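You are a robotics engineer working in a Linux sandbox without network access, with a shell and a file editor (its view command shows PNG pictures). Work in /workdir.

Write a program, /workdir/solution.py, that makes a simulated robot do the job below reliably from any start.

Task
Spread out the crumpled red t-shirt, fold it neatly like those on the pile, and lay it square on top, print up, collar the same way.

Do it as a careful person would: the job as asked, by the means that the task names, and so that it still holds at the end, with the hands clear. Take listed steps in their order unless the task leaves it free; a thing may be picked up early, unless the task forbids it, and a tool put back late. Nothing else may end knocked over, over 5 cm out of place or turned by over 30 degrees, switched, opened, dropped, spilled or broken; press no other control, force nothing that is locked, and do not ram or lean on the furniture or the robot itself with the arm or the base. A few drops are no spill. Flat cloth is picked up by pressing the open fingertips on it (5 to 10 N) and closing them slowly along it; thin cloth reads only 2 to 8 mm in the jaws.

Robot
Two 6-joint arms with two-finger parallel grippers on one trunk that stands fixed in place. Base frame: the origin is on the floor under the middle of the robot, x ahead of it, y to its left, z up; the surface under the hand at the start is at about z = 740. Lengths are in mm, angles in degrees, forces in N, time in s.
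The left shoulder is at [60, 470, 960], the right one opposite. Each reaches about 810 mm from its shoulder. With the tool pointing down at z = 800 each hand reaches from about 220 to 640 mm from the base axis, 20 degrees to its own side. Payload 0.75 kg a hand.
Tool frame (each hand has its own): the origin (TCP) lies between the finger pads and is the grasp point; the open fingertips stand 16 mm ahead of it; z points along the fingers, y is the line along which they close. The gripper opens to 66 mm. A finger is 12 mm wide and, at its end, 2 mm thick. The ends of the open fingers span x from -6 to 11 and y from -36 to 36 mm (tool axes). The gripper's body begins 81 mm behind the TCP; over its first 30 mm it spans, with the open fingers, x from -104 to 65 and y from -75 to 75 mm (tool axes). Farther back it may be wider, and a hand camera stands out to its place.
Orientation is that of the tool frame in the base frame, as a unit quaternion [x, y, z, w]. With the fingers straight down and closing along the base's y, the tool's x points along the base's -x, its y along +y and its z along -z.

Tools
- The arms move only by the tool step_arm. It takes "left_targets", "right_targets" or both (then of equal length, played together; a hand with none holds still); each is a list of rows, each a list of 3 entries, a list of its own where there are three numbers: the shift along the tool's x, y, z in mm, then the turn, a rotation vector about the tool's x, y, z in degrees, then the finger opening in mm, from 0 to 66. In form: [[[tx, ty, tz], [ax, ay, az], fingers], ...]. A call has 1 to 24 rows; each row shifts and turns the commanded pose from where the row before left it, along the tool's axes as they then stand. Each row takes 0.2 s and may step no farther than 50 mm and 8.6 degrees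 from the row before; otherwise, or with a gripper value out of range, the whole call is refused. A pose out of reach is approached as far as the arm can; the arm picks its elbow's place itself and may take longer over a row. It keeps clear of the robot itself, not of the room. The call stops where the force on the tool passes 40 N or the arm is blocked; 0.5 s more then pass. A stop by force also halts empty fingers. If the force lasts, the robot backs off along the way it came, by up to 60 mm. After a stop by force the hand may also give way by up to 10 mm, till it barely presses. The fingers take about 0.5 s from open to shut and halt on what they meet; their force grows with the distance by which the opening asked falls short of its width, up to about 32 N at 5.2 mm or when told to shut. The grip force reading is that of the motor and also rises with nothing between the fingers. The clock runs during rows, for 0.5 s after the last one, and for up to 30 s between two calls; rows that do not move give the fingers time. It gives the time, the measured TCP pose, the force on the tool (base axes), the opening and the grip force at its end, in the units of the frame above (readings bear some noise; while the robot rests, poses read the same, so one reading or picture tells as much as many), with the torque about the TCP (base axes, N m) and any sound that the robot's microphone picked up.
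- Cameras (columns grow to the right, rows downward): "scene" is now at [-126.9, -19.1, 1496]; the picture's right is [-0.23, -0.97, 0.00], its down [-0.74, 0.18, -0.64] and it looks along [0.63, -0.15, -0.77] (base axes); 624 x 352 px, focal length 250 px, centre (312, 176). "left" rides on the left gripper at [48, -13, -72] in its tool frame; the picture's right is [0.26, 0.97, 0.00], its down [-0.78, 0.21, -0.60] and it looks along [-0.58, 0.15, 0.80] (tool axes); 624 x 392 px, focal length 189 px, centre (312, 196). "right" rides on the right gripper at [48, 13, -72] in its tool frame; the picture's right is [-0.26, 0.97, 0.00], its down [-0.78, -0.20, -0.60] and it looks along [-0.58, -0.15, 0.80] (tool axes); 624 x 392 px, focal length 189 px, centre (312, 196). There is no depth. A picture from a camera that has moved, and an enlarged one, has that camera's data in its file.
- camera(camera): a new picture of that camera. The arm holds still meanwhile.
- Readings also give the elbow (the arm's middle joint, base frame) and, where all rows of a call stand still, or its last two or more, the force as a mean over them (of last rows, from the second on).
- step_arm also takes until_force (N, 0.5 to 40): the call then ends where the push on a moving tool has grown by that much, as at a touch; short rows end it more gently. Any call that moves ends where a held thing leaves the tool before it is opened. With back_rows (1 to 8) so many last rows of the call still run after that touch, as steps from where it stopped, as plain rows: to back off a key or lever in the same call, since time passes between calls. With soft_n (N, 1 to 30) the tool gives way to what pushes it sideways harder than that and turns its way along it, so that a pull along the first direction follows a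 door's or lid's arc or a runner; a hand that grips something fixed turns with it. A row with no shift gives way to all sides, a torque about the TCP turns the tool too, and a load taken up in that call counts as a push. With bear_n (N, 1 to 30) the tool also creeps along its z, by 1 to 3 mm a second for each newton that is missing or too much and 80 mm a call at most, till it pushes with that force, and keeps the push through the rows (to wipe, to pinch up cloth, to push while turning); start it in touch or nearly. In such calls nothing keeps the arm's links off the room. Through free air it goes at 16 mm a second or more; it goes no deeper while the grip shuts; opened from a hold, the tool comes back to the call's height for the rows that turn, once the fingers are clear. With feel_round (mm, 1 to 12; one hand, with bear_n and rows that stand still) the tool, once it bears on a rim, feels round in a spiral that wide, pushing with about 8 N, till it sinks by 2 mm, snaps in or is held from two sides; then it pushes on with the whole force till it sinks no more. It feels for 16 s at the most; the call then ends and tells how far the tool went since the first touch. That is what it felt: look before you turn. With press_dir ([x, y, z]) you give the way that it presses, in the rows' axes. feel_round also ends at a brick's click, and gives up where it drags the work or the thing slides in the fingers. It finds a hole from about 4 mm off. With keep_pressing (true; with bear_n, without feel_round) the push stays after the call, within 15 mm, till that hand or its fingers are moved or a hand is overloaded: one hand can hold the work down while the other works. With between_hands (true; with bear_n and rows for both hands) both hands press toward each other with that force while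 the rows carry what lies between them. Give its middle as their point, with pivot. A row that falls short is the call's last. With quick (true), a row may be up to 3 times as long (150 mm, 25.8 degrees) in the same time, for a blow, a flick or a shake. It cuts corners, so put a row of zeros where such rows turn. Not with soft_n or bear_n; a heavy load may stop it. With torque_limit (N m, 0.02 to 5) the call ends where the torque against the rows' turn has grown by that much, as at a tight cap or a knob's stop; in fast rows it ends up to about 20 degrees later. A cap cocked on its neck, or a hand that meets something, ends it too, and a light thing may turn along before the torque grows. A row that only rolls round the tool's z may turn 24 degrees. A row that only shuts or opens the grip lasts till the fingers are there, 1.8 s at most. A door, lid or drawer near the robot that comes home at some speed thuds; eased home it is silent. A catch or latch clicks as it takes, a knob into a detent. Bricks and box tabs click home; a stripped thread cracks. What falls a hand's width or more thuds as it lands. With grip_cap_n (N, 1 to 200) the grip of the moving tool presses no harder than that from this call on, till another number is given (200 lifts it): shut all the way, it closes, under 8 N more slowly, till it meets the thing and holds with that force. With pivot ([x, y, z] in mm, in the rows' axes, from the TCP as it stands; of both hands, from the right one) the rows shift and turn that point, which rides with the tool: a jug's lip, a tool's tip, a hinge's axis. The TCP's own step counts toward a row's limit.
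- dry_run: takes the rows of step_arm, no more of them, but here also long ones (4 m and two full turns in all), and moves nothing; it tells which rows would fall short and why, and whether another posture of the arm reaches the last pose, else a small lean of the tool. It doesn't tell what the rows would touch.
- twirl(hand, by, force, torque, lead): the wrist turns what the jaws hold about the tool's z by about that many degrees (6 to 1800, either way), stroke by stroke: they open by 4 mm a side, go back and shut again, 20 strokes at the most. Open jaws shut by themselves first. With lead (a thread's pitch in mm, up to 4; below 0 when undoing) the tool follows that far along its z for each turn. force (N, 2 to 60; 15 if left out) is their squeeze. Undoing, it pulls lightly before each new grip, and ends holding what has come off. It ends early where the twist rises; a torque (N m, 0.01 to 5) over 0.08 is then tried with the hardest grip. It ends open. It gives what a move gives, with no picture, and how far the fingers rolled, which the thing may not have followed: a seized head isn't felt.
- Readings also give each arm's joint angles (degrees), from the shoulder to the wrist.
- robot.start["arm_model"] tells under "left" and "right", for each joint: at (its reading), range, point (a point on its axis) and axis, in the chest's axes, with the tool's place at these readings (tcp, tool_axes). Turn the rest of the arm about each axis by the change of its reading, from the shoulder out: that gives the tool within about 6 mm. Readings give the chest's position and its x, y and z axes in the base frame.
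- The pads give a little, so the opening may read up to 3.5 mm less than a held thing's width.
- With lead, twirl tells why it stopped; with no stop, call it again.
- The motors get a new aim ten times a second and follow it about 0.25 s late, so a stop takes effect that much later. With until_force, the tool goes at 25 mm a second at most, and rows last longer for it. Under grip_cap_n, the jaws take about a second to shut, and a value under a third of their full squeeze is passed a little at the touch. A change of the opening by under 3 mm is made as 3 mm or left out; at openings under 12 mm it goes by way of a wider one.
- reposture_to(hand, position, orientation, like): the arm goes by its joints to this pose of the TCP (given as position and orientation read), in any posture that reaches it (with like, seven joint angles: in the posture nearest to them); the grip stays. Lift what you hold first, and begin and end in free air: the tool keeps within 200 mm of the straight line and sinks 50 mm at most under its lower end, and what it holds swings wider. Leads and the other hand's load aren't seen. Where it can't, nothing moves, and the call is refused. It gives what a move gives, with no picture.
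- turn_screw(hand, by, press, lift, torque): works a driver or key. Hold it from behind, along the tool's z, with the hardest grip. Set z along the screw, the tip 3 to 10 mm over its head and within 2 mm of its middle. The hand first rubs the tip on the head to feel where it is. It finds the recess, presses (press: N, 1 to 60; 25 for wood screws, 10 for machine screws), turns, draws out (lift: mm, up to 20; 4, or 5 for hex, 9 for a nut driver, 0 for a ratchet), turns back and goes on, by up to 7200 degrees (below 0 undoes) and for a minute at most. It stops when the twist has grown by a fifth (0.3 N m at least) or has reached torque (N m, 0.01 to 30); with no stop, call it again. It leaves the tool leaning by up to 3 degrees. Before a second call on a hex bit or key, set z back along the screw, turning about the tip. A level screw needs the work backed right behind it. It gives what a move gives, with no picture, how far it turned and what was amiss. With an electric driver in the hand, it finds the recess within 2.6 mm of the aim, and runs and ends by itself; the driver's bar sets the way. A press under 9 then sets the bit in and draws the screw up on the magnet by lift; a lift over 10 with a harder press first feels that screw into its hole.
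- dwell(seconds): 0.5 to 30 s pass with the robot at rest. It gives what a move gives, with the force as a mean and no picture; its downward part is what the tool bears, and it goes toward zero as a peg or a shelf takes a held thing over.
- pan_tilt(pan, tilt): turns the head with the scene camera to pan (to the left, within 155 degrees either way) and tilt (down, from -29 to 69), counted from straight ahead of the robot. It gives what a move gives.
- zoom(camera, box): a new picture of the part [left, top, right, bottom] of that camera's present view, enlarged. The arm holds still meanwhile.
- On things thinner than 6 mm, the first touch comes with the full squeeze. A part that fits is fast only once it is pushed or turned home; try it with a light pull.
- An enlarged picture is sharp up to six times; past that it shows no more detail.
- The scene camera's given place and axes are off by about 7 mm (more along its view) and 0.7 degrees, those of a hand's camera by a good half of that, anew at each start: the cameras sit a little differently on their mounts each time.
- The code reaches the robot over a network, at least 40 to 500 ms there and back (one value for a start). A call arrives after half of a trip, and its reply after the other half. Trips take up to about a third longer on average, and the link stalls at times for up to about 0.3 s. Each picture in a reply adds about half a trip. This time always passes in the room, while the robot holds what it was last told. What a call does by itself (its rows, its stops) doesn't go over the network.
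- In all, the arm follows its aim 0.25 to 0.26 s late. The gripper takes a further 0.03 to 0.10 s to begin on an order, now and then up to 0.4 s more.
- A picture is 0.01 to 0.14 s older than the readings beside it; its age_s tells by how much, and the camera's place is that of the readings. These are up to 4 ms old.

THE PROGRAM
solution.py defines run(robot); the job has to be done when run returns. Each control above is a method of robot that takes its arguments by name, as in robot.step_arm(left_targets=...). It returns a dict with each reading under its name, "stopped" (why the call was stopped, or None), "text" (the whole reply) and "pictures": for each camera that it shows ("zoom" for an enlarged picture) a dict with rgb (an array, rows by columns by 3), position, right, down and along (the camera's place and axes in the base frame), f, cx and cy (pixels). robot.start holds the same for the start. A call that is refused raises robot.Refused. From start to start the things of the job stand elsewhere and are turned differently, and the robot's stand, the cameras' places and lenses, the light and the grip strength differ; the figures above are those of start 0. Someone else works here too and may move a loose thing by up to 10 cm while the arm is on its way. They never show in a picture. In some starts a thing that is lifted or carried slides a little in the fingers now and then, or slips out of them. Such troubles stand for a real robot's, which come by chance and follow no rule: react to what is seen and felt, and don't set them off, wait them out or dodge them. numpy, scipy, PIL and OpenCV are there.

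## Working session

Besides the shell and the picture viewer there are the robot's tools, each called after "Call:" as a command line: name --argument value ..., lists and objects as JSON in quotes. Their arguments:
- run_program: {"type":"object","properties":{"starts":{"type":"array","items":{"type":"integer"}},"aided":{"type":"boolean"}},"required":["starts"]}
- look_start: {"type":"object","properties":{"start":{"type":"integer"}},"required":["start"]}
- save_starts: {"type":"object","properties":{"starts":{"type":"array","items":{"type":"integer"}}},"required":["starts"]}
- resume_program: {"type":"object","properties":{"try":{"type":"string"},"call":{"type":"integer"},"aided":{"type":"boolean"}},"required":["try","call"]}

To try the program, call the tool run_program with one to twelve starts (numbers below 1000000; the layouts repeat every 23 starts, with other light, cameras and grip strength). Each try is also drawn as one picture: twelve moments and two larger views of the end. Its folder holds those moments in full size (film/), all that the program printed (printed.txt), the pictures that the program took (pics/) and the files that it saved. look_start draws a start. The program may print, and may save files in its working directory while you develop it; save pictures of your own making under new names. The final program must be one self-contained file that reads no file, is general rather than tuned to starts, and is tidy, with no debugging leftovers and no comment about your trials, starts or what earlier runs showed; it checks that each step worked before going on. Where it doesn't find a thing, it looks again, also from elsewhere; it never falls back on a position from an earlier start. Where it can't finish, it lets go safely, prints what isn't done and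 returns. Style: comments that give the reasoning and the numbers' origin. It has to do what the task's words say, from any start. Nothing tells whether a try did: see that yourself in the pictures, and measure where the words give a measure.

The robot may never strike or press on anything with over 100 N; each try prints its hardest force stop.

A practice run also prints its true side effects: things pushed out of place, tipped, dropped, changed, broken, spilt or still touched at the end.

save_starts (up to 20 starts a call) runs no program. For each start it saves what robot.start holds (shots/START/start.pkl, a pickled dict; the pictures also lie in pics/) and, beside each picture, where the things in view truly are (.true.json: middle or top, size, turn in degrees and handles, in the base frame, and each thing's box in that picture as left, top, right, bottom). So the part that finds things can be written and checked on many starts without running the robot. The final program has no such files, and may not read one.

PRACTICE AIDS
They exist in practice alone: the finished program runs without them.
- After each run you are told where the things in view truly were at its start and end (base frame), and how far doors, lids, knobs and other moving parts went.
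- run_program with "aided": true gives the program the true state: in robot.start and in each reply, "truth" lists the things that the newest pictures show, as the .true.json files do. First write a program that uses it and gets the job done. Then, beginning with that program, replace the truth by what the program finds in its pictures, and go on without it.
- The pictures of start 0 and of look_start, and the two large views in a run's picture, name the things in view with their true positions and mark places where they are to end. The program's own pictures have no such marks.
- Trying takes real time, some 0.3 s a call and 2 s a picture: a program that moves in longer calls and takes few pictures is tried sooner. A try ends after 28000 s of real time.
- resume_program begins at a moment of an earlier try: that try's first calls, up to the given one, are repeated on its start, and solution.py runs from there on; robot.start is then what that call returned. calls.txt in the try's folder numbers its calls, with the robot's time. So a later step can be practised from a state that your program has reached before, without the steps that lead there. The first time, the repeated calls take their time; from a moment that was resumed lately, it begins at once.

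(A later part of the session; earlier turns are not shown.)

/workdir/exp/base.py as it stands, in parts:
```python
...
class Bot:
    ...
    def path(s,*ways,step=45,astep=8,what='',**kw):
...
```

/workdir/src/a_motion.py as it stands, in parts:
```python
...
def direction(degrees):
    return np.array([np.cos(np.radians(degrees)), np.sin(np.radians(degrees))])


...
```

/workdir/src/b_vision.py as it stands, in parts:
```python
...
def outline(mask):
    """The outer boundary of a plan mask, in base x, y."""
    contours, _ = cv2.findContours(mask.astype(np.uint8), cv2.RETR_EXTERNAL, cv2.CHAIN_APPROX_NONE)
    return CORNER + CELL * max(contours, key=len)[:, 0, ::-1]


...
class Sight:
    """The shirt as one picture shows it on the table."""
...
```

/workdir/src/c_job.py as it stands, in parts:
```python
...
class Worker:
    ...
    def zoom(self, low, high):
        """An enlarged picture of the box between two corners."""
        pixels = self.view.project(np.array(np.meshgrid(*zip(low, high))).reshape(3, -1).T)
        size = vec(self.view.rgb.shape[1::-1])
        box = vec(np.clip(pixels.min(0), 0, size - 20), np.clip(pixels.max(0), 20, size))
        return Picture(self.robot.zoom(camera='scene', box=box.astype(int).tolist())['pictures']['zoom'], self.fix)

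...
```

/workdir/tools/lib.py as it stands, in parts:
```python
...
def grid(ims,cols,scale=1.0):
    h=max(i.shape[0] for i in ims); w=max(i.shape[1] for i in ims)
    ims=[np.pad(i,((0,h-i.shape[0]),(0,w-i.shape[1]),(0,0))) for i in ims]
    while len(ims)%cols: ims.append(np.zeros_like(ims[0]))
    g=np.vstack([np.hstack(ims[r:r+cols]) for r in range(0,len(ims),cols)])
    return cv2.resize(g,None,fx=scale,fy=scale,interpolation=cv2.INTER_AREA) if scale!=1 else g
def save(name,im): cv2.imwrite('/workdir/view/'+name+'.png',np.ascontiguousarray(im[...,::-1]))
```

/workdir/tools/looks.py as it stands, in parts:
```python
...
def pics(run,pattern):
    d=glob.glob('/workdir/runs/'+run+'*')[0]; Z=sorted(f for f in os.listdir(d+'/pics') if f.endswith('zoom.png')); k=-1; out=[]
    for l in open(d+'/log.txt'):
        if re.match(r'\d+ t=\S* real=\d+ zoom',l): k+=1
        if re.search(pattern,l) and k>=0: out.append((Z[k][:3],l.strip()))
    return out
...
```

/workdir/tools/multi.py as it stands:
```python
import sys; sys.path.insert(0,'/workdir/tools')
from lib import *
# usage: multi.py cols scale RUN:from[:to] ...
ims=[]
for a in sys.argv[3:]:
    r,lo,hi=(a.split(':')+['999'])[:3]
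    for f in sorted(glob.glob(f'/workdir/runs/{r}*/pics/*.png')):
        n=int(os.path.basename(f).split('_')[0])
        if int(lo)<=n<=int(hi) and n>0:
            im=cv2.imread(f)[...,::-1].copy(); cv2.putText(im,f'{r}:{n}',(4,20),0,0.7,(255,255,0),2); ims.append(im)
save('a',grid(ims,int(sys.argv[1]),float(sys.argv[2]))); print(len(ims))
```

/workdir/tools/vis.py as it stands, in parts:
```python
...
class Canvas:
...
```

View /workdir/view/a.png

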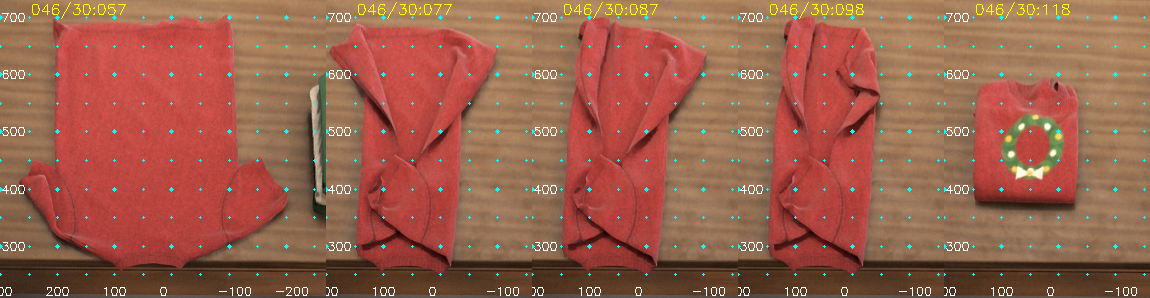

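```bash
cd /workdir && grep -v "truth\|green" runs/046_start39/log.txt | cut -c1-170 | sed -n 12,75p; python - <<'E'
import sys; sys.path.insert(0,'tools')
from lib import *
fs=sorted(glob.glob('runs/046_start39/pics/*zoom.png'))
print([os.path.basename(f)[:3] for f in fs])
E
```

```text
11 t= real=1 zoom zoom<search
pile at [ 321. -339.] 2
pile [ 320.80887192 -339.11808813] 2.1934894323349 near 226.0
12 t= real=1 zoom zoom<search
13 t= real=1 zoom zoom<search
pile at [ 321. -339.] 2
14 t= real=1 zoom zoom<search
chain left 61 195 262
chain right 58 193 273
spread None area 0.33 print 0.0
15 t=20.8 real=3 step_arm pinch<shake_out | l [390, 158, 793] F[0, 0, 3] gap 36.0/0 w[0, 54, 0]
16 t= real=2 zoom zoom<glance
17 t=22.7 real=8 step_arm press_and_shut<pinch | l [390, 155, 742] F[1, -1, 4] gap 36.0/0 w[0, 47, 0]
18 t=23.7 real=16 step_arm press_and_shut<pinch | l [391, 154, 742] F[-4, 5, 13] gap 35.8/0 w[0, 47, 0]
19 t=25.1 real=21 step_arm press_and_shut<pinch | l [390, 152, 742] F[-5, 4, 12] gap 2.7/24 w[0, 47, 0]
20 t=28.9 real=56 step_arm carry<shake_out | l [361, -43, 1298] F[-6, 11, -10] gap 2.5/24 w[-1, 53, 1]
21 t=31.6 real=30 step_arm carry<shake_out | l [363, 173, 1117] F[0, -1, 3] gap 2.5/24 w[0, 108, 0]
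22 t= real=4 zoom zoom<glance
23 t=35.7 real=38 step_arm pinch<shake_out | r [395, 8, 795] F[3, 3, 3] gap 36.0/0 w[0, 79, 0]
24 t= real=5 zoom zoom<glance
25 t=37.5 real=11 step_arm press_and_shut<pinch | r [393, 7, 746] F[4, 6, 11] gap 35.8/0 w[0, 72, 0]
26 t=38.9 real=13 step_arm press_and_shut<pinch | r [389, 11, 745] F[6, 12, 12] gap 0.0/19 w[0, 72, 0]
27 t=40.3 real=12 step_arm pinch<shake_out | r [399, 6, 747] F[11, 12, 12] gap 43.1/0 w[0, 71, 0]
28 t=41.7 real=11 step_arm pinch<shake_out | r [385, 8, 777] F[-6, -10, 0] gap 43.8/0 w[0, 80, 1]
29 t=42.9 real=9 step_arm press_and_shut<pinch | r [389, 15, 753] F[-11, -16, 3] gap 43.8/0 w[0, 77, 1]
30 t=44.7 real=12 step_arm press_and_shut<pinch | r [390, 16, 748] F[-5, -6, 2] gap 0.0/17 w[0, 77, 0]
31 t=46.1 real=15 step_arm pinch<shake_out | r [392, 17, 748] F[5, 7, 2] gap 51.7/0 w[0, 77, 0]
32 t=47.5 real=10 step_arm pinch<shake_out | r [384, 15, 775] F[4, 7, -1] gap 51.7/0 w[0, 82, 1]
33 t=48.7 real=8 step_arm press_and_shut<pinch | r [387, 19, 754] F[-12, -17, 2] gap 51.7/0 w[0, 79, 1]
34 t=50.0 real=11 step_arm press_and_shut<pinch | r [388, 22, 752] F[1, 0, 3] gap 0.0/18 w[0, 78, 1]
35 t=51.4 real=11 step_arm pinch<shake_out | r [387, 21, 750] F[-11, -18, 2] gap 60.1/0 w[0, 78, 1]
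SETBACK spread_out the fingers get no hold of the cloth
36 t=52.6 real=7 step_arm let_go<set_down | r [387, 22, 749] F[4, 7, 2] gap 30.0/0 w[0, 78, 1]
37 t=56.2 real=45 step_arm step_aside<let_go | r [304, -467, 975] F[8, 0, 1] gap 40.0/0 w[1, 76, -1]
38 t=60.0 real=54 step_arm set_down<attempt | l [335, 74, 768] F[7, -9, -4] gap 2.5/24 w[0, 58, 11]
39 t=61.6 real=25 step_arm let_go<set_down | l [335, 74, 768] F[3, -5, 1] gap 30.5/0 w[-1, 58, 11]
40 t=64.7 real=24 step_arm step_aside<let_go | l [300, 467, 978] F[6, -1, -1] gap 39.5/0 w[0, 77, 0]
41 t= real=1 zoom zoom<search
42 t= real=1 zoom zoom<search
pile at [ 321. -339.] 2
43 t= real=1 zoom zoom<search
chain left 56 167 285
chain right 76 149 250
spread None area 0.25 print 0.0
44 t=69.3 real=3 step_arm pinch<shake_out | l [333, 76, 793] F[2, -2, 3] gap 35.6/0 w[0, 58, 0]
45 t= real=1 zoom zoom<glance
46 t=71.1 real=11 step_arm press_and_shut<pinch | l [332, 75, 745] F[1, -1, 7] gap 35.6/0 w[0, 51, 0]
47 t=72.5 real=17 step_arm press_and_shut<pinch | l [332, 74, 744] F[2, -1, 11] gap 2.2/24 w[-1, 50, 0]
48 t=76.1 real=29 step_arm carry<shake_out | l [361, -40, 1298] F[-6, 10, -10] gap 2.2/24 w[-1, 53, 0]
49 t=78.9 real=15 step_arm carry<shake_out | l [364, 173, 1117] F[2, -1, 2] gap 2.2/24 w[0, 108, 0]
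50 t= real=3 zoom zoom<glance
51 t=83.1 real=21 step_arm pinch<shake_out | r [414, 54, 795] F[2, 4, 4] gap 36.0/0 w[0, 68, 0]
52 t= real=3 zoom zoom<glance
53 t=84.9 real=8 step_arm press_and_shut<pinch | r [414, 55, 749] F[7, 11, 13] gap 35.7/0 w[0, 61, 0]
54 t=86.3 real=14 step_arm press_and_shut<pinch | r [411, 58, 748] F[7, 13, 13] gap 0.0/19 w[0, 61, 0]
55 t=87.7 real=9 step_arm pinch<shake_out | r [420, 53, 749] F[5, 3, 11] gap 43.3/0 w[0, 61, 0]
56 t=89.0 real=6 step_arm pinch<shake_out | r [406, 52, 775] F[-3, -5, -1] gap 44.0/0 w[0, 69, 1]
57 t=90.2 real=8 step_arm press_and_shut<pinch | r [410, 61, 755] F[2, 3, 2] gap 44.0/0 w[0, 61, 1]
58 t=91.6 real=10 step_arm press_and_shut<pinch | r [411, 63, 752] F[2, 4, 4] gap 2.0/24 w[0, 60, 1]
59 t=94.8 real=26 step_arm carry<stretch | l [517, 261, 1135] F[-6, 3, -6] gap 2.2/24 w[0, 95, 0] | r [524, -119, 1124] F[14, 11, 8] gap 2.0/24 w[0, 75, 0]
60 t= real=4 zoom zoom<stretch
span 381.1701303501226 sag 59.40946157877352 slack 24.692274964552066
61 t=96.2 real=12 step_arm carry<stretch | l [522, 269, 1132] F[12, -6, 9] gap 2.2/24 w[0, 94, 0] | r [523, -129, 1122] F[0, 1, -4] gap 2.0/24 w[0, 76, 0]
62 t= real=4 zoom zoom<stretch
['004', '007', '009', '012', '013', '014', '015', '016', '019', '026', '029', '050', '052', '053', '055', '062', '064', '074', '077', '084', '087', '098', '099', '100', '102', '110', '117', '118', '119', '121', '140', '147', '148', '149', '151', '158', '165', '166', '167', '170', '175', '178', '182', '187', '189']
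```

```bash
cd /workdir && cat tools/looks.py tools/see.py; python tools/multi.py 6 0.42 046_start39:12:120
```

```text
# usage: looks.py RUN cols pattern  -> pictures taken just before log lines that match
import sys; sys.path.insert(0,'/workdir/tools'); from vis import *
import re
S.LOG=lambda *a:0
def pics(run,pattern):
    d=glob.glob('/workdir/runs/'+run+'*')[0]; Z=sorted(f for f in os.listdir(d+'/pics') if f.endswith('zoom.png')); k=-1; out=[]
    for l in open(d+'/log.txt'):
        if re.match(r'\d+ t=\S* real=\d+ zoom',l): k+=1
        if re.search(pattern,l) and k>=0: out.append((Z[k][:3],l.strip()))
    return out
if __name__=='__main__':
    run=sys.argv[1]; ims=[]; L=pics(run,sys.argv[3]); L=eval('L['+(sys.argv[4] if len(sys.argv)>4 else ':')+']')
    for n,l in L:
        p=pic(run+':'+n); g=S.Sight(p); c=Canvas(p,label=n+' '+l[:5],k=1.9,x1=760,y0=-300,y1=380)
        if l.startswith('spread'):
            m=g.find_seams()
            for h,col in zip(S.HANDS,((0,255,0),(0,0,255))):
                if m: c.dot(m[h],col,4)
        ims.append(c.im)
    save('a',grid(ims,int(sys.argv[2])))
# usage: see.py cols k RUN:PIC ... [box=x0,x1,y0,y1] [z=..]
import sys; sys.path.insert(0,'/workdir/tools'); from vis import *
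A=[a for a in sys.argv[3:] if '=' not in a]; O=dict(a.split('=') for a in sys.argv[3:] if '=' in a)
x0,x1,y0,y1=eval(O.get('box','200,740,-280,330'))
save('a',grid([Canvas(pic(a),z=float(O.get('z',746)),label=a,k=float(sys.argv[2]),x0=x0,x1=x1,y0=y0,y1=y1).im for a in A],int(sys.argv[1])))
26
```

View /workdir/view/a.png

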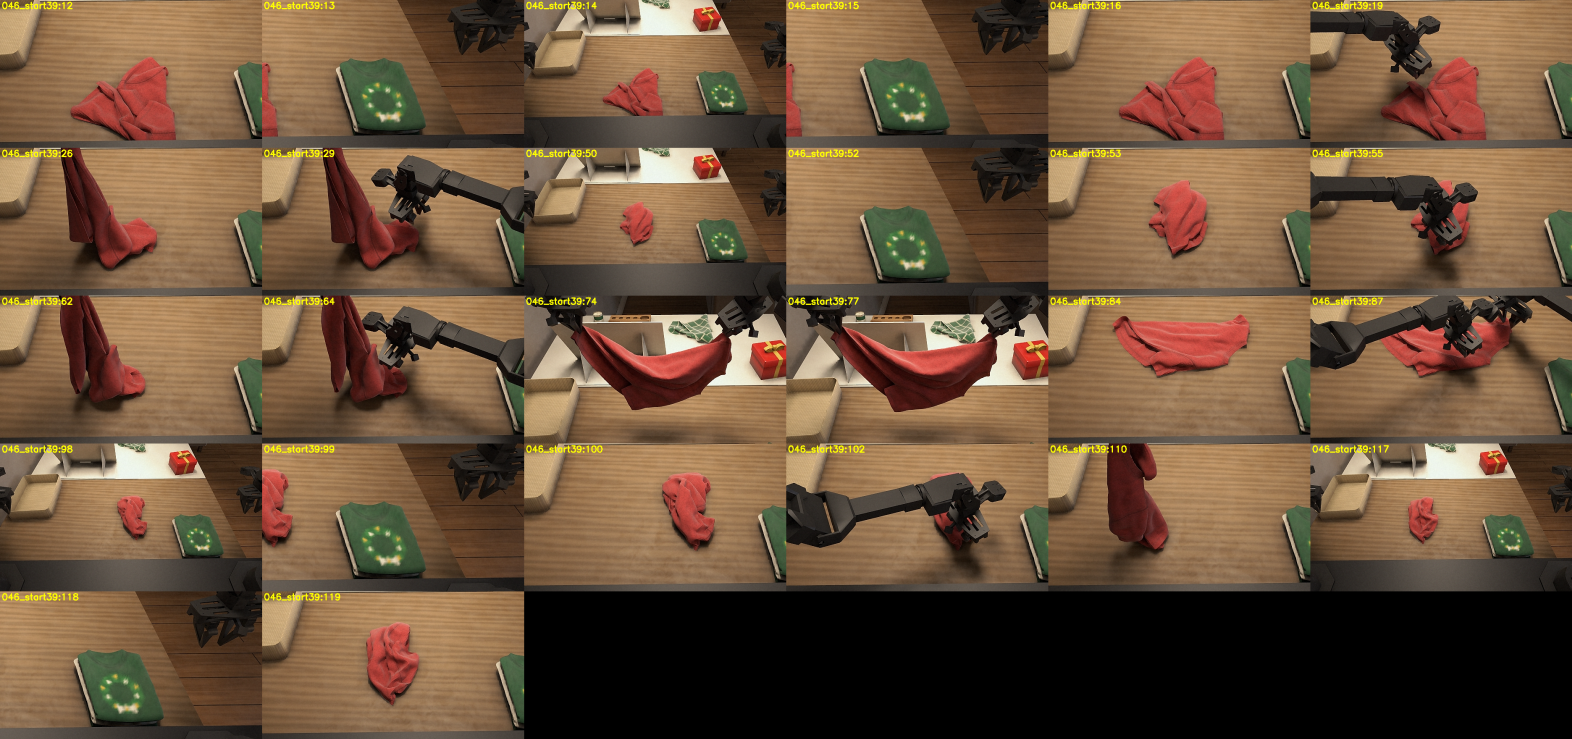

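```bash
cd /workdir && grep -v "green" runs/046_start39/log.txt | awk '/truth/{t=$0; next} /glance/{print; print t; next} {print}' | cut -c1-135 | sed -n '/^59 t=/,$p' | grep -v "search$\|^pile at\|^chain" | head -90; grep -A1 "^2[24] t=\|^5[02] t=" runs/046_start39/log.txt | grep truth | cut -c1-140
```

```text
59 t=94.8 real=26 step_arm carry<stretch | l [517, 261, 1135] F[-6, 3, -6] gap 2.2/24 w[0, 95, 0] | r [524, -119, 1124] F[14, 11, 8] ga
60 t= real=4 zoom zoom<stretch
span 381.1701303501226 sag 59.40946157877352 slack 24.692274964552066
61 t=96.2 real=12 step_arm carry<stretch | l [522, 269, 1132] F[12, -6, 9] gap 2.2/24 w[0, 94, 0] | r [523, -129, 1122] F[0, 1, -4] gap
62 t= real=4 zoom zoom<stretch
span 403.39317781821944 sag 42.775679447261155 slack 12.095783817804225
63 t=97.7 real=7 step_arm carry<stretch | l [518, 276, 1139] F[-7, 3, -7] gap 2.2/24 w[0, 97, 0] | r [519, -139, 1137] F[-11, -7, -10] 
64 t=101.7 real=23 step_arm carry<shake_out | l [615, 273, 766] F[-15, 4, 2] gap 2.2/24 w[0, 67, 0] | r [619, -136, 775] F[1, 2, 2] gap
65 t=108.3 real=52 step_arm let_go<shake_out | l [616, 273, 766] F[0, 1, 1] gap 30.2/0 w[0, 67, 0] | r [619, -137, 770] F[2, 2, 2] gap 
66 t=111.9 real=13 step_arm step_aside<let_go | l [302, 467, 977] F[7, -1, 1] gap 40.3/0 w[1, 76, 0] | r [302, -467, 978] F[8, 0, 2] ga
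spread {'left': array([432.,   8.]), 'right': array([ 552., -153.])} area 0.57 print 0.0
68 t=117.0 real=4 step_arm pinch<lay_by_shoulders | l [450, 18, 793] F[2, -1, 5] gap 34.3/0 w[0, 75, -3] | r [568, -141, 786] F[-13, -1
69 t= real=1 zoom zoom<glance
     truth [[588, 298, 755], [473, 142, 742], [583, -161, 748], [422, 125, 741]] neck [484, -99, 742] open 0.52 top 783.0 centre [531.0
70 t=118.8 real=8 step_arm press_and_shut<pinch | l [452, 15, 751] F[3, 1, 11] gap 34.3/0 w[-1, 68, -3] | r [570, -142, 746] F[5, -1, 4
71 t=120.7 real=31 step_arm press_and_shut<pinch | l [453, 14, 749] F[2, 0, 10] gap 4.9/4 w[-1, 67, -2] | r [574, -140, 746] F[-9, -8, 
72 t=121.7 real=9 step_arm press_and_shut<pinch | l [453, 14, 749] F[-4, 8, 12] gap 4.9/4 w[-1, 67, -2] | r [574, -140, 746] F[-2, -6, 
73 t=122.7 real=8 step_arm press_and_shut<pinch | l [453, 14, 749] F[-4, 8, 12] gap 4.9/4 w[-1, 67, -2] | r [574, -140, 746] F[-2, -5, 
74 t=126.5 real=27 step_arm carry<lay_by_shoulders | l [453, 181, 1148] F[4, -4, 5] gap 0.0/19 w[-16, 98, -51] | r [459, -108, 1148] F[
    !! stopped in row 11 (left hand): the held thing left the tool; the commanded pose is now the measured one ['stopped in row 11 (lef
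SETBACK spread_out a move ended early: stopped in row 11 (left hand): the held thing left the tool; the commanded pose is now the measu
75 t=129.9 real=23 step_arm set_down<attempt | l [342, 209, 788] F[1, 0, 3] gap 0.0/19 w[-42, 29, 1] | r [341, -74, 788] F[0, 3, 4] gap
76 t=131.0 real=8 step_arm let_go<set_down | l [340, 209, 786] F[-1, 1, 3] gap 30.0/0 w[-43, 29, 1] | r [339, -74, 786] F[2, 3, 3] gap 
77 t=135.2 real=12 step_arm step_aside<let_go | l [299, 469, 973] F[0, 1, -5] gap 40.0/0 w[1, 76, -1] | r [296, -468, 972] F[0, 0, -6] 
spread None area 0.23 print 0.0
81 t=140.2 real=3 step_arm pinch<shake_out | l [334, -51, 792] F[2, -2, 3] gap 36.0/0 w[-1, 77, 0]
82 t= real=2 zoom zoom<glance
     truth [[442, -19, 742], [524, -100, 742], [349, -91, 745], [482, -24, 747]] neck [361, -50, 742] open 0.23 top 832.0 centre [465.0
83 t=142.0 real=5 step_arm press_and_shut<pinch | l [335, -52, 743] F[3, -4, 5] gap 36.1/0 w[-1, 71, 0]
84 t=143.0 real=7 step_arm press_and_shut<pinch | l [335, -53, 742] F[-2, 6, 10] gap 36.1/0 w[-1, 70, 0]
85 t=144.4 real=12 step_arm press_and_shut<pinch | l [338, -52, 742] F[-7, 13, 11] gap 3.8/24 w[-1, 70, 0]
86 t=148.0 real=29 step_arm carry<shake_out | l [364, -52, 1280] F[0, 2, -4] gap 3.6/24 w[-1, 53, 0]
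87 t=150.7 real=24 step_arm carry<shake_out | l [366, 174, 1119] F[0, 0, 3] gap 3.5/24 w[0, 108, 0]
88 t= real=6 zoom zoom<glance
     truth [[335, 126, 741], [394, 116, 747], [347, 106, 1008], [320, 167, 801]] neck [343, 145, 1057] open 0.09 top 1131.0 centre [355
SETBACK spread_out a hand does not reach the place to pinch
89 t=152.4 real=13 step_arm let_go<set_down | r [297, -469, 976] F[-1, 0, -4] gap 29.8/0 w[1, 77, -1]
90 t=154.2 real=16 step_arm step_aside<let_go | r [298, -471, 977] F[7, -1, 1] gap 39.8/0 w[1, 77, -1]
91 t=158.0 real=50 step_arm set_down<attempt | l [340, 73, 771] F[6, -10, -3] gap 3.5/24 w[0, 58, 11]
92 t=160.0 real=36 step_arm let_go<set_down | l [340, 74, 770] F[-1, 3, 0] gap 30.5/0 w[-1, 58, 11]
93 t=163.1 real=24 step_arm step_aside<let_go | l [302, 467, 979] F[7, 0, 1] gap 40.5/0 w[1, 77, 0]
spread None area 0.25 print 0.0
97 t=167.8 real=3 step_arm pinch<shake_out | l [314, 66, 791] F[-1, 1, 3] gap 35.6/0 w[0, 57, 0]
98 t= real=1 zoom zoom<glance
     truth [[397, 118, 742], [519, 62, 741], [457, -4, 741], [467, 65, 761]] neck [340, 68, 742] open 0.23 top 819.0 centre [461.0, 85.
99 t=169.4 real=10 step_arm press_and_shut<pinch | l [312, 63, 745] F[2, -2, 5] gap 35.6/0 w[-1, 51, 1]
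100 t=170.4 real=16 step_arm press_and_shut<pinch | l [313, 62, 744] F[0, 1, 7] gap 35.4/0 w[-1, 50, 1]
101 t=171.7 real=33 step_arm press_and_shut<pinch | l [313, 62, 742] F[0, -2, 9] gap 0.0/17 w[-1, 50, 1]
102 t=173.2 real=22 step_arm pinch<shake_out | l [312, 61, 742] F[2, -5, 12] gap 44.0/0 w[0, 50, 1]
103 t=174.7 real=33 step_arm pinch<shake_out | l [318, 70, 782] F[-3, 5, 0] gap 44.2/0 w[0, 57, 0]
104 t=175.9 real=3 step_arm press_and_shut<pinch | l [319, 67, 749] F[-2, 6, 3] gap 44.4/0 w[0, 53, 0]
105 t=177.3 real=13 step_arm press_and_shut<pinch | l [320, 66, 746] F[-2, 3, 3] gap 0.0/19 w[0, 52, 0]
106 t=178.4 real=11 step_arm pinch<shake_out | l [320, 66, 745] F[-4, 7, 2] gap 52.4/0 w[-1, 52, 0]
107 t=179.8 real=12 step_arm pinch<shake_out | l [325, 71, 785] F[1, -3, 1] gap 52.4/0 w[-1, 58, -1]
108 t=181.0 real=3 step_arm press_and_shut<pinch | l [328, 66, 749] F[2, -2, 3] gap 52.4/0 w[-1, 52, -1]
109 t=182.0 real=5 step_arm press_and_shut<pinch | l [326, 67, 744] F[1, 0, 3] gap 52.4/0 w[-1, 52, -1]
110 t=182.9 real=7 step_arm press_and_shut<pinch | l [327, 67, 743] F[-2, 1, 4] gap 52.4/0 w[-1, 52, -1]
111 t=184.8 real=20 step_arm press_and_shut<pinch | l [327, 66, 742] F[-4, 6, 7] gap 2.7/24 w[-1, 52, -1]
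112 t=188.5 real=27 step_arm carry<shake_out | l [364, -42, 1300] F[-6, 10, -11] gap 2.7/24 w[0, 53, 0]
113 t=191.2 real=25 step_arm carry<shake_out | l [364, 175, 1116] F[0, -1, 2] gap 2.7/24 w[0, 107, 0]
114 t= real=3 zoom zoom<glance
     truth [[384, 113, 743], [359, 128, 757], [404, 187, 1002], [288, 191, 799]] neck [309, 157, 1058] open 0.1 top 1140.0 centre [345.
SETBACK spread_out a hand does not reach the place to pinch
115 t=192.7 real=6 step_arm let_go<set_down | r [296, -469, 977] F[0, 0, -2] gap 29.8/0 w[1, 77, -1]
116 t=194.5 real=11 step_arm step_aside<let_go | r [298, -470, 978] F[2, -1, 2] gap 39.8/0 w[1, 77, -1]
117 t=198.3 real=49 step_arm set_down<attempt | l [338, 71, 768] F[7, -10, -4] gap 2.7/24 w[0, 58, 11]
118 t=199.9 real=18 step_arm let_go<set_down | l [338, 72, 768] F[3, -3, 1] gap 29.5/0 w[-1, 58, 12]
119 t=203.1 real=20 step_arm step_aside<let_go | l [301, 468, 976] F[5, -1, -1] gap 39.6/0 w[1, 76, -1]
spread None area 0.23 print 0.0
123 t=207.7 real=2 step_arm pinch<shake_out | l [324, 74, 791] F[-1, 4, 2] gap 35.6/0 w[0, 57, 0]
124 t= real=1 zoom zoom<glance
     truth [[452, 76, 741], [473, 81, 752], [440, -25, 741], [452, 77, 768]] neck [343, 83, 742] open 0.22 top 813.0 centre [462.0, 70.
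125 t=209.5 real=9 step_arm press_and_shut<pinch | l [322, 71, 743] F[2, -2, 4] gap 35.6/0 w[0, 50, 0]
126 t=210.4 real=15 step_arm press_and_shut<pinch | l [323, 71, 742] F[1, 2, 7] gap 35.6/1 w[0, 50, 0]
127 t=211.9 real=17 step_arm press_and_shut<pinch | l [324, 71, 742] F[-2, 3, 10] gap 2.2/24 w[-1, 50, 1]
128 t=215.5 real=43 step_arm carry<shake_out | l [363, -41, 1300] F[-5, 12, -10] gap 2.2/23 w[-1, 53, 0]
129 t=218.3 real=20 step_arm carry<shake_out | l [365, 176, 1119] F[1, -1, 3] gap 2.2/24 w[0, 108, 0]
130 t= real=4 zoom zoom<glance
     truth [[371, 105, 742], [367, 139, 755], [352, 122, 997], [289, 174, 805]] neck [324, 155, 1063] open 0.1 top 1146.0 centre [349.0
SETBACK spread_out a hand does not reach the place to pinch
131 t=219.9 real=14 step_arm let_go<set_down | r [297, -469, 977] F[0, 0, 0] gap 29.8/0 w[1, 77, -1]
132 t=221.7 real=12 step_arm step_aside<let_go | r [298, -470, 978] F[-1, -1, -2] gap 39.8/0 w[1, 77, -1]
133 t=225.5 real=45 step_arm set_down<attempt | l [341, 73, 772] F[7, -10, -3] gap 2.2/24 w[0, 58, 11]
134 t=227.5 real=16 step_arm let_go<set_down | l [340, 73, 771] F[-1, 2, 0] gap 30.2/0 w[-1, 58, 11]
135 t=230.9 real=9 step_arm step_aside<let_go | l [299, 471, 980] F[6, -1, -1] gap 40.3/0 w[1, 77, -1]
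spread None area 0.23 print 0.0
139 t=235.4 real=3 step_arm pinch<shake_out | l [327, 89, 792] F[1, -1, 3] gap 36.3/0 w[0, 55, 0]
140 t= real=1 zoom zoom<glance
     truth [[430, 75, 741], [481, 62, 749], [440, 19, 748], [476, 74, 771]] neck [350, 86, 742] open 0.22 top 813.0 centre [471.0, 64.0
141 t=237.3 real=5 step_arm press_and_shut<pinch | l [322, 87, 744] F[2, -2, 6] gap 36.4/0 w[0, 48, 1]
     truth [[354, 170, 1129], [294, 160, 839], [369, 35, 742], [373, 96, 778]] neck [327, 57, 742] open 0.16 top 1129.0 centre [349.0, 129.0
     truth [[354, 171, 1128], [294, 159, 838], [369, 35, 742], [373, 96, 777]] neck [327, 56, 742] open 0.16 top 1128.0 centre [349.0, 130.0
     truth [[332, 179, 1116], [302, 190, 847], [380, 98, 741], [369, 89, 819]] neck [349, 103, 742] open 0.15 top 1135.0 centre [366.0, 139.
     truth [[332, 180, 1114], [307, 199, 845], [380, 98, 741], [373, 97, 816]] neck [349, 103, 742] open 0.15 top 1134.0 centre [367.0, 141.
```

```bash
cd /workdir && python tools/see.py 4 1.5 046_start39:026 046_start39:062 046_start39:084 046_start39:110 046_start39:140 046_start39:158 046_start39:182 046_start39:189 box=200,740,-230,350
```

```text
(no output)
```

View /workdir/view/a.png

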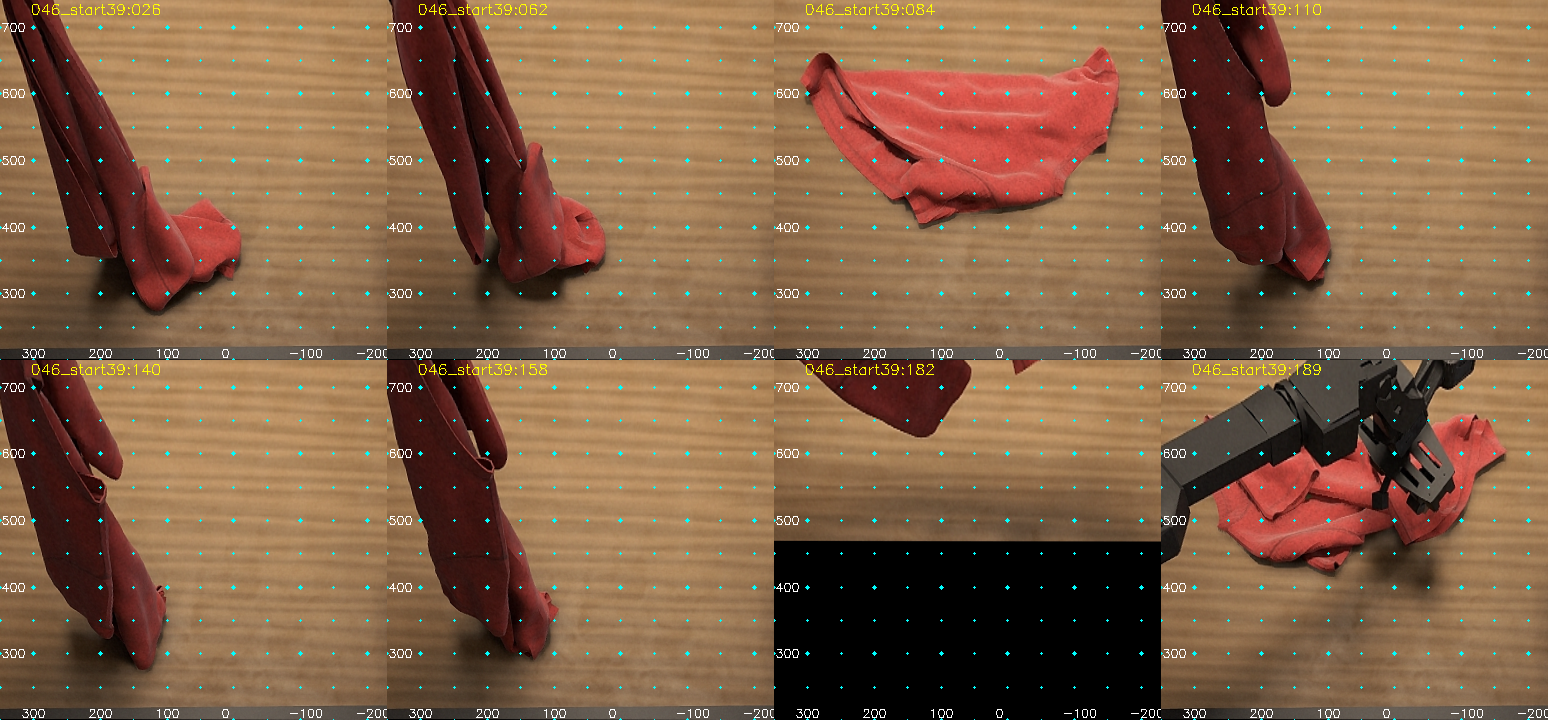

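```bash
cd /workdir && for r in 046_start30 044_start0 044_start20 045_start13 045_start14 043_start7 042_start12; do echo == $r; grep -B1 "^length\|^packet" runs/$r/log.txt | grep truth | head -2 | cut -c1-100; done; python - <<'E'
import sys; sys.path.insert(0,'tools')
from looks import *
ims=[]
for run in '046_start30 044_start0 044_start20 045_start13'.split():
    a=pics(run,'^length')[0][0]; b=pics(run,'^packet')[0][0]
    g=S.Sight(pic(run+':'+a),746)
    for n,z in ((a,746),(b,753)):
        c=Canvas(pic(run+':'+n),z=z,label=run+':'+n,k=0.8,x0=340,x1=660,y0=-130,y1=180)
        if n==b:
            for p in S.outline(g.mask)[::2]:
                if p[0]>470: c.dot(p,(255,255,0),1)
        ims.append(c.im)
save('a',grid(ims,4))
E
```

```text
== 046_start30
     truth [[539, 147, 762], [489, 37, 759], [262, 112, 825], [264, 34, 785]] neck [179, 36, 826] op
     truth [[544, 144, 751], [496, 34, 751], [465, 31, 750], [502, 32, 773]] neck [592, 34, 754] ope
== 044_start0
     truth [[550, 60, 771], [549, -17, 759], [292, 65, 809], [249, 46, 815]] neck [190, 21, 851] ope
     truth [[553, 48, 756], [559, -5, 749], [491, 41, 750], [506, 87, 765]] neck [610, 34, 742] open
== 044_start20
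     truth [[554, 10, 759], [514, -32, 764], [260, 50, 825], [248, -7, 828]] neck [187, 32, 842] ope
     truth [[555, 14, 748], [513, -44, 749], [489, -8, 747], [524, -44, 757]] neck [592, 15, 742] op
== 045_start13
     truth [[532, 124, 760], [560, -10, 755], [299, 43, 802], [282, -45, 817]] neck [202, 3, 842] op
     truth [[541, 119, 755], [584, -7, 747], [518, 33, 745], [563, 3, 758]] neck [625, 68, 742] open
== 045_start14
     truth [[493, 119, 761], [505, -51, 742], [257, 63, 838], [239, -14, 827]] neck [173, 33, 848] o
     truth [[502, 120, 750], [505, -51, 742], [509, 81, 745], [518, -8, 751]] neck [582, 32, 742] op
== 043_start7
     truth [[555, 6, 759], [532, -60, 760], [266, 5, 814], [282, -89, 810]] neck [191, -35, 846] ope
     truth [[567, -7, 752], [543, -57, 756], [519, -21, 745], [532, -89, 765]] neck [613, -13, 742] 
== 042_start12
     truth [[558, 66, 747], [552, -38, 749], [284, 15, 807], [268, -56, 806]] neck [188, -34, 846] o
     truth [[562, 67, 747], [573, -41, 748], [558, 26, 745], [578, -26, 753]] neck [664, 14, 742] op
```

View /workdir/view/a.png

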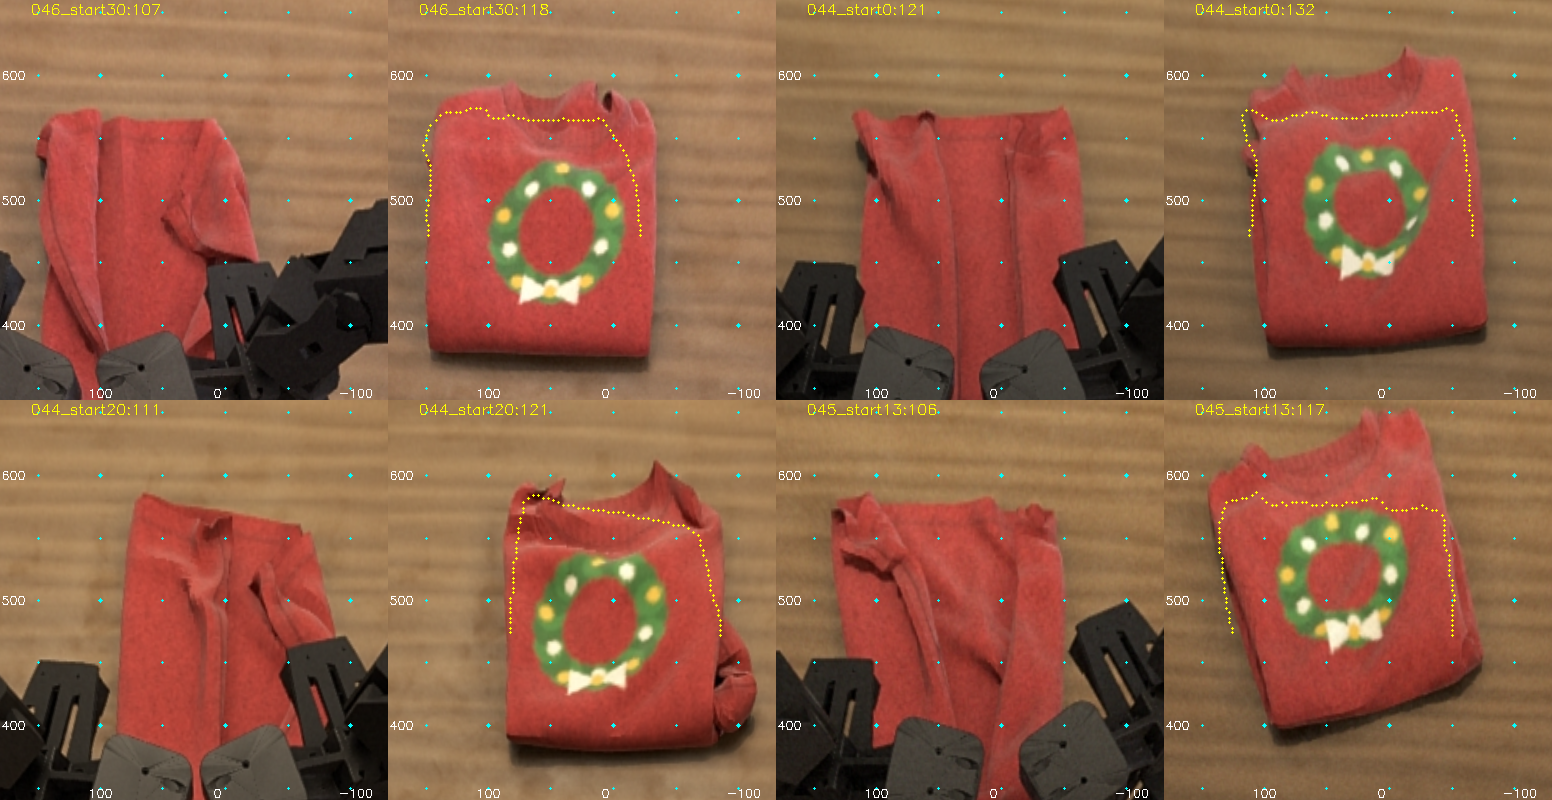

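```bash
cd /workdir && cat > tools/trail.py <<'E'
import sys; sys.path.insert(0,'/workdir/tools')
from looks import *
ims=[]
for run in sys.argv[1:]:
    d=glob.glob('/workdir/runs/'+run+'*')[0]; Z=sorted(f for f in os.listdir(d+'/pics') if f.endswith('zoom.png')); k=-1; L=open(d+'/log.txt').read().split('\n'); prev=''
    for i,l in enumerate(L):
        if re.match(r'\d+ t=\S* real=\d+ zoom',l):
            k+=1
            if 'glance' in l and 'carry<shake_out' in prev:
                p=pic(run+':'+Z[k][:3]); g=S.Sight(p); c=Canvas(p,label=run[:3]+'/'+run[9:]+':'+Z[k][:3],k=1.15,x0=250,x1=540,y0=-110,y1=190)
                side=1 if '| l' in prev else -1
                e=S.outline(g.mask); o=S.direction(-50*side)
                for R,col in ((160,(0,255,0)),(90,(255,255,0))):
                    f=e[np.linalg.norm(e-e[np.argmin(e[:,1]*side)],axis=1)<R]; c.dot(f[np.argmax(f@o)]-14*o,col,3 if R==90 else 5)
                if 'truth' in L[i+1]:
                    for q in eval(L[i+1].split('truth')[1].split('neck')[0]):
                        if q[2]<790: c.dot(np.array(q[:2]),(0,0,255),3)
                ims.append(c.im)
        if re.match(r'\d+ t=',l): prev=l
save('a',grid(ims,6))
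E
python tools/trail.py 041_start22 041_start8 042_start12 042_start3 043_start16 043_start7 044_start0 044_start20 045_start13 045_start14 046_start30 046_start39; grep -H "^span" runs/04[1-6]*/log.txt | awk '{print $1,int($2),int($6),int($2+$6)}' | sed 's/runs.//; s/.log.txt:span//' | paste - - - -
```

```text
041_start22 424 25 449	041_start22 447 11 458	041_start22 388 21 409	041_start22 407 15 423
041_start22 380 0 380	041_start22 417 14 432	041_start22 430 8 438	041_start22 412 19 432
041_start22 430 5 435	041_start22 393 0 393	041_start8 430 24 455	041_start8 452 13 466
041_start8 400 2 402	042_start12 427 16 444	042_start12 442 14 457	042_start12 423 23 447
042_start12 444 13 458	042_start3 401 32 434	042_start3 431 18 449	042_start3 386 26 412
042_start3 409 18 428	042_start3 386 54 440	042_start3 435 24 460	042_start3 432 35 467
042_start3 464 28 492	043_start16 402 31 434	043_start16 431 15 446	043_start7 425 22 448
043_start7 445 20 466	044_start0 423 34 457	044_start0 453 26 480	044_start20 396 13 410
044_start20 408 10 419	045_start13 410 16 427	045_start13 425 13 439	045_start14 433 24 458
045_start14 455 16 472	045_start14 386 22 409	045_start14 407 15 422	046_start30 423 24 447
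046_start30 445 19 464	046_start39 381 24 405	046_start39 403 12 415	046_start39 380 9 389
```

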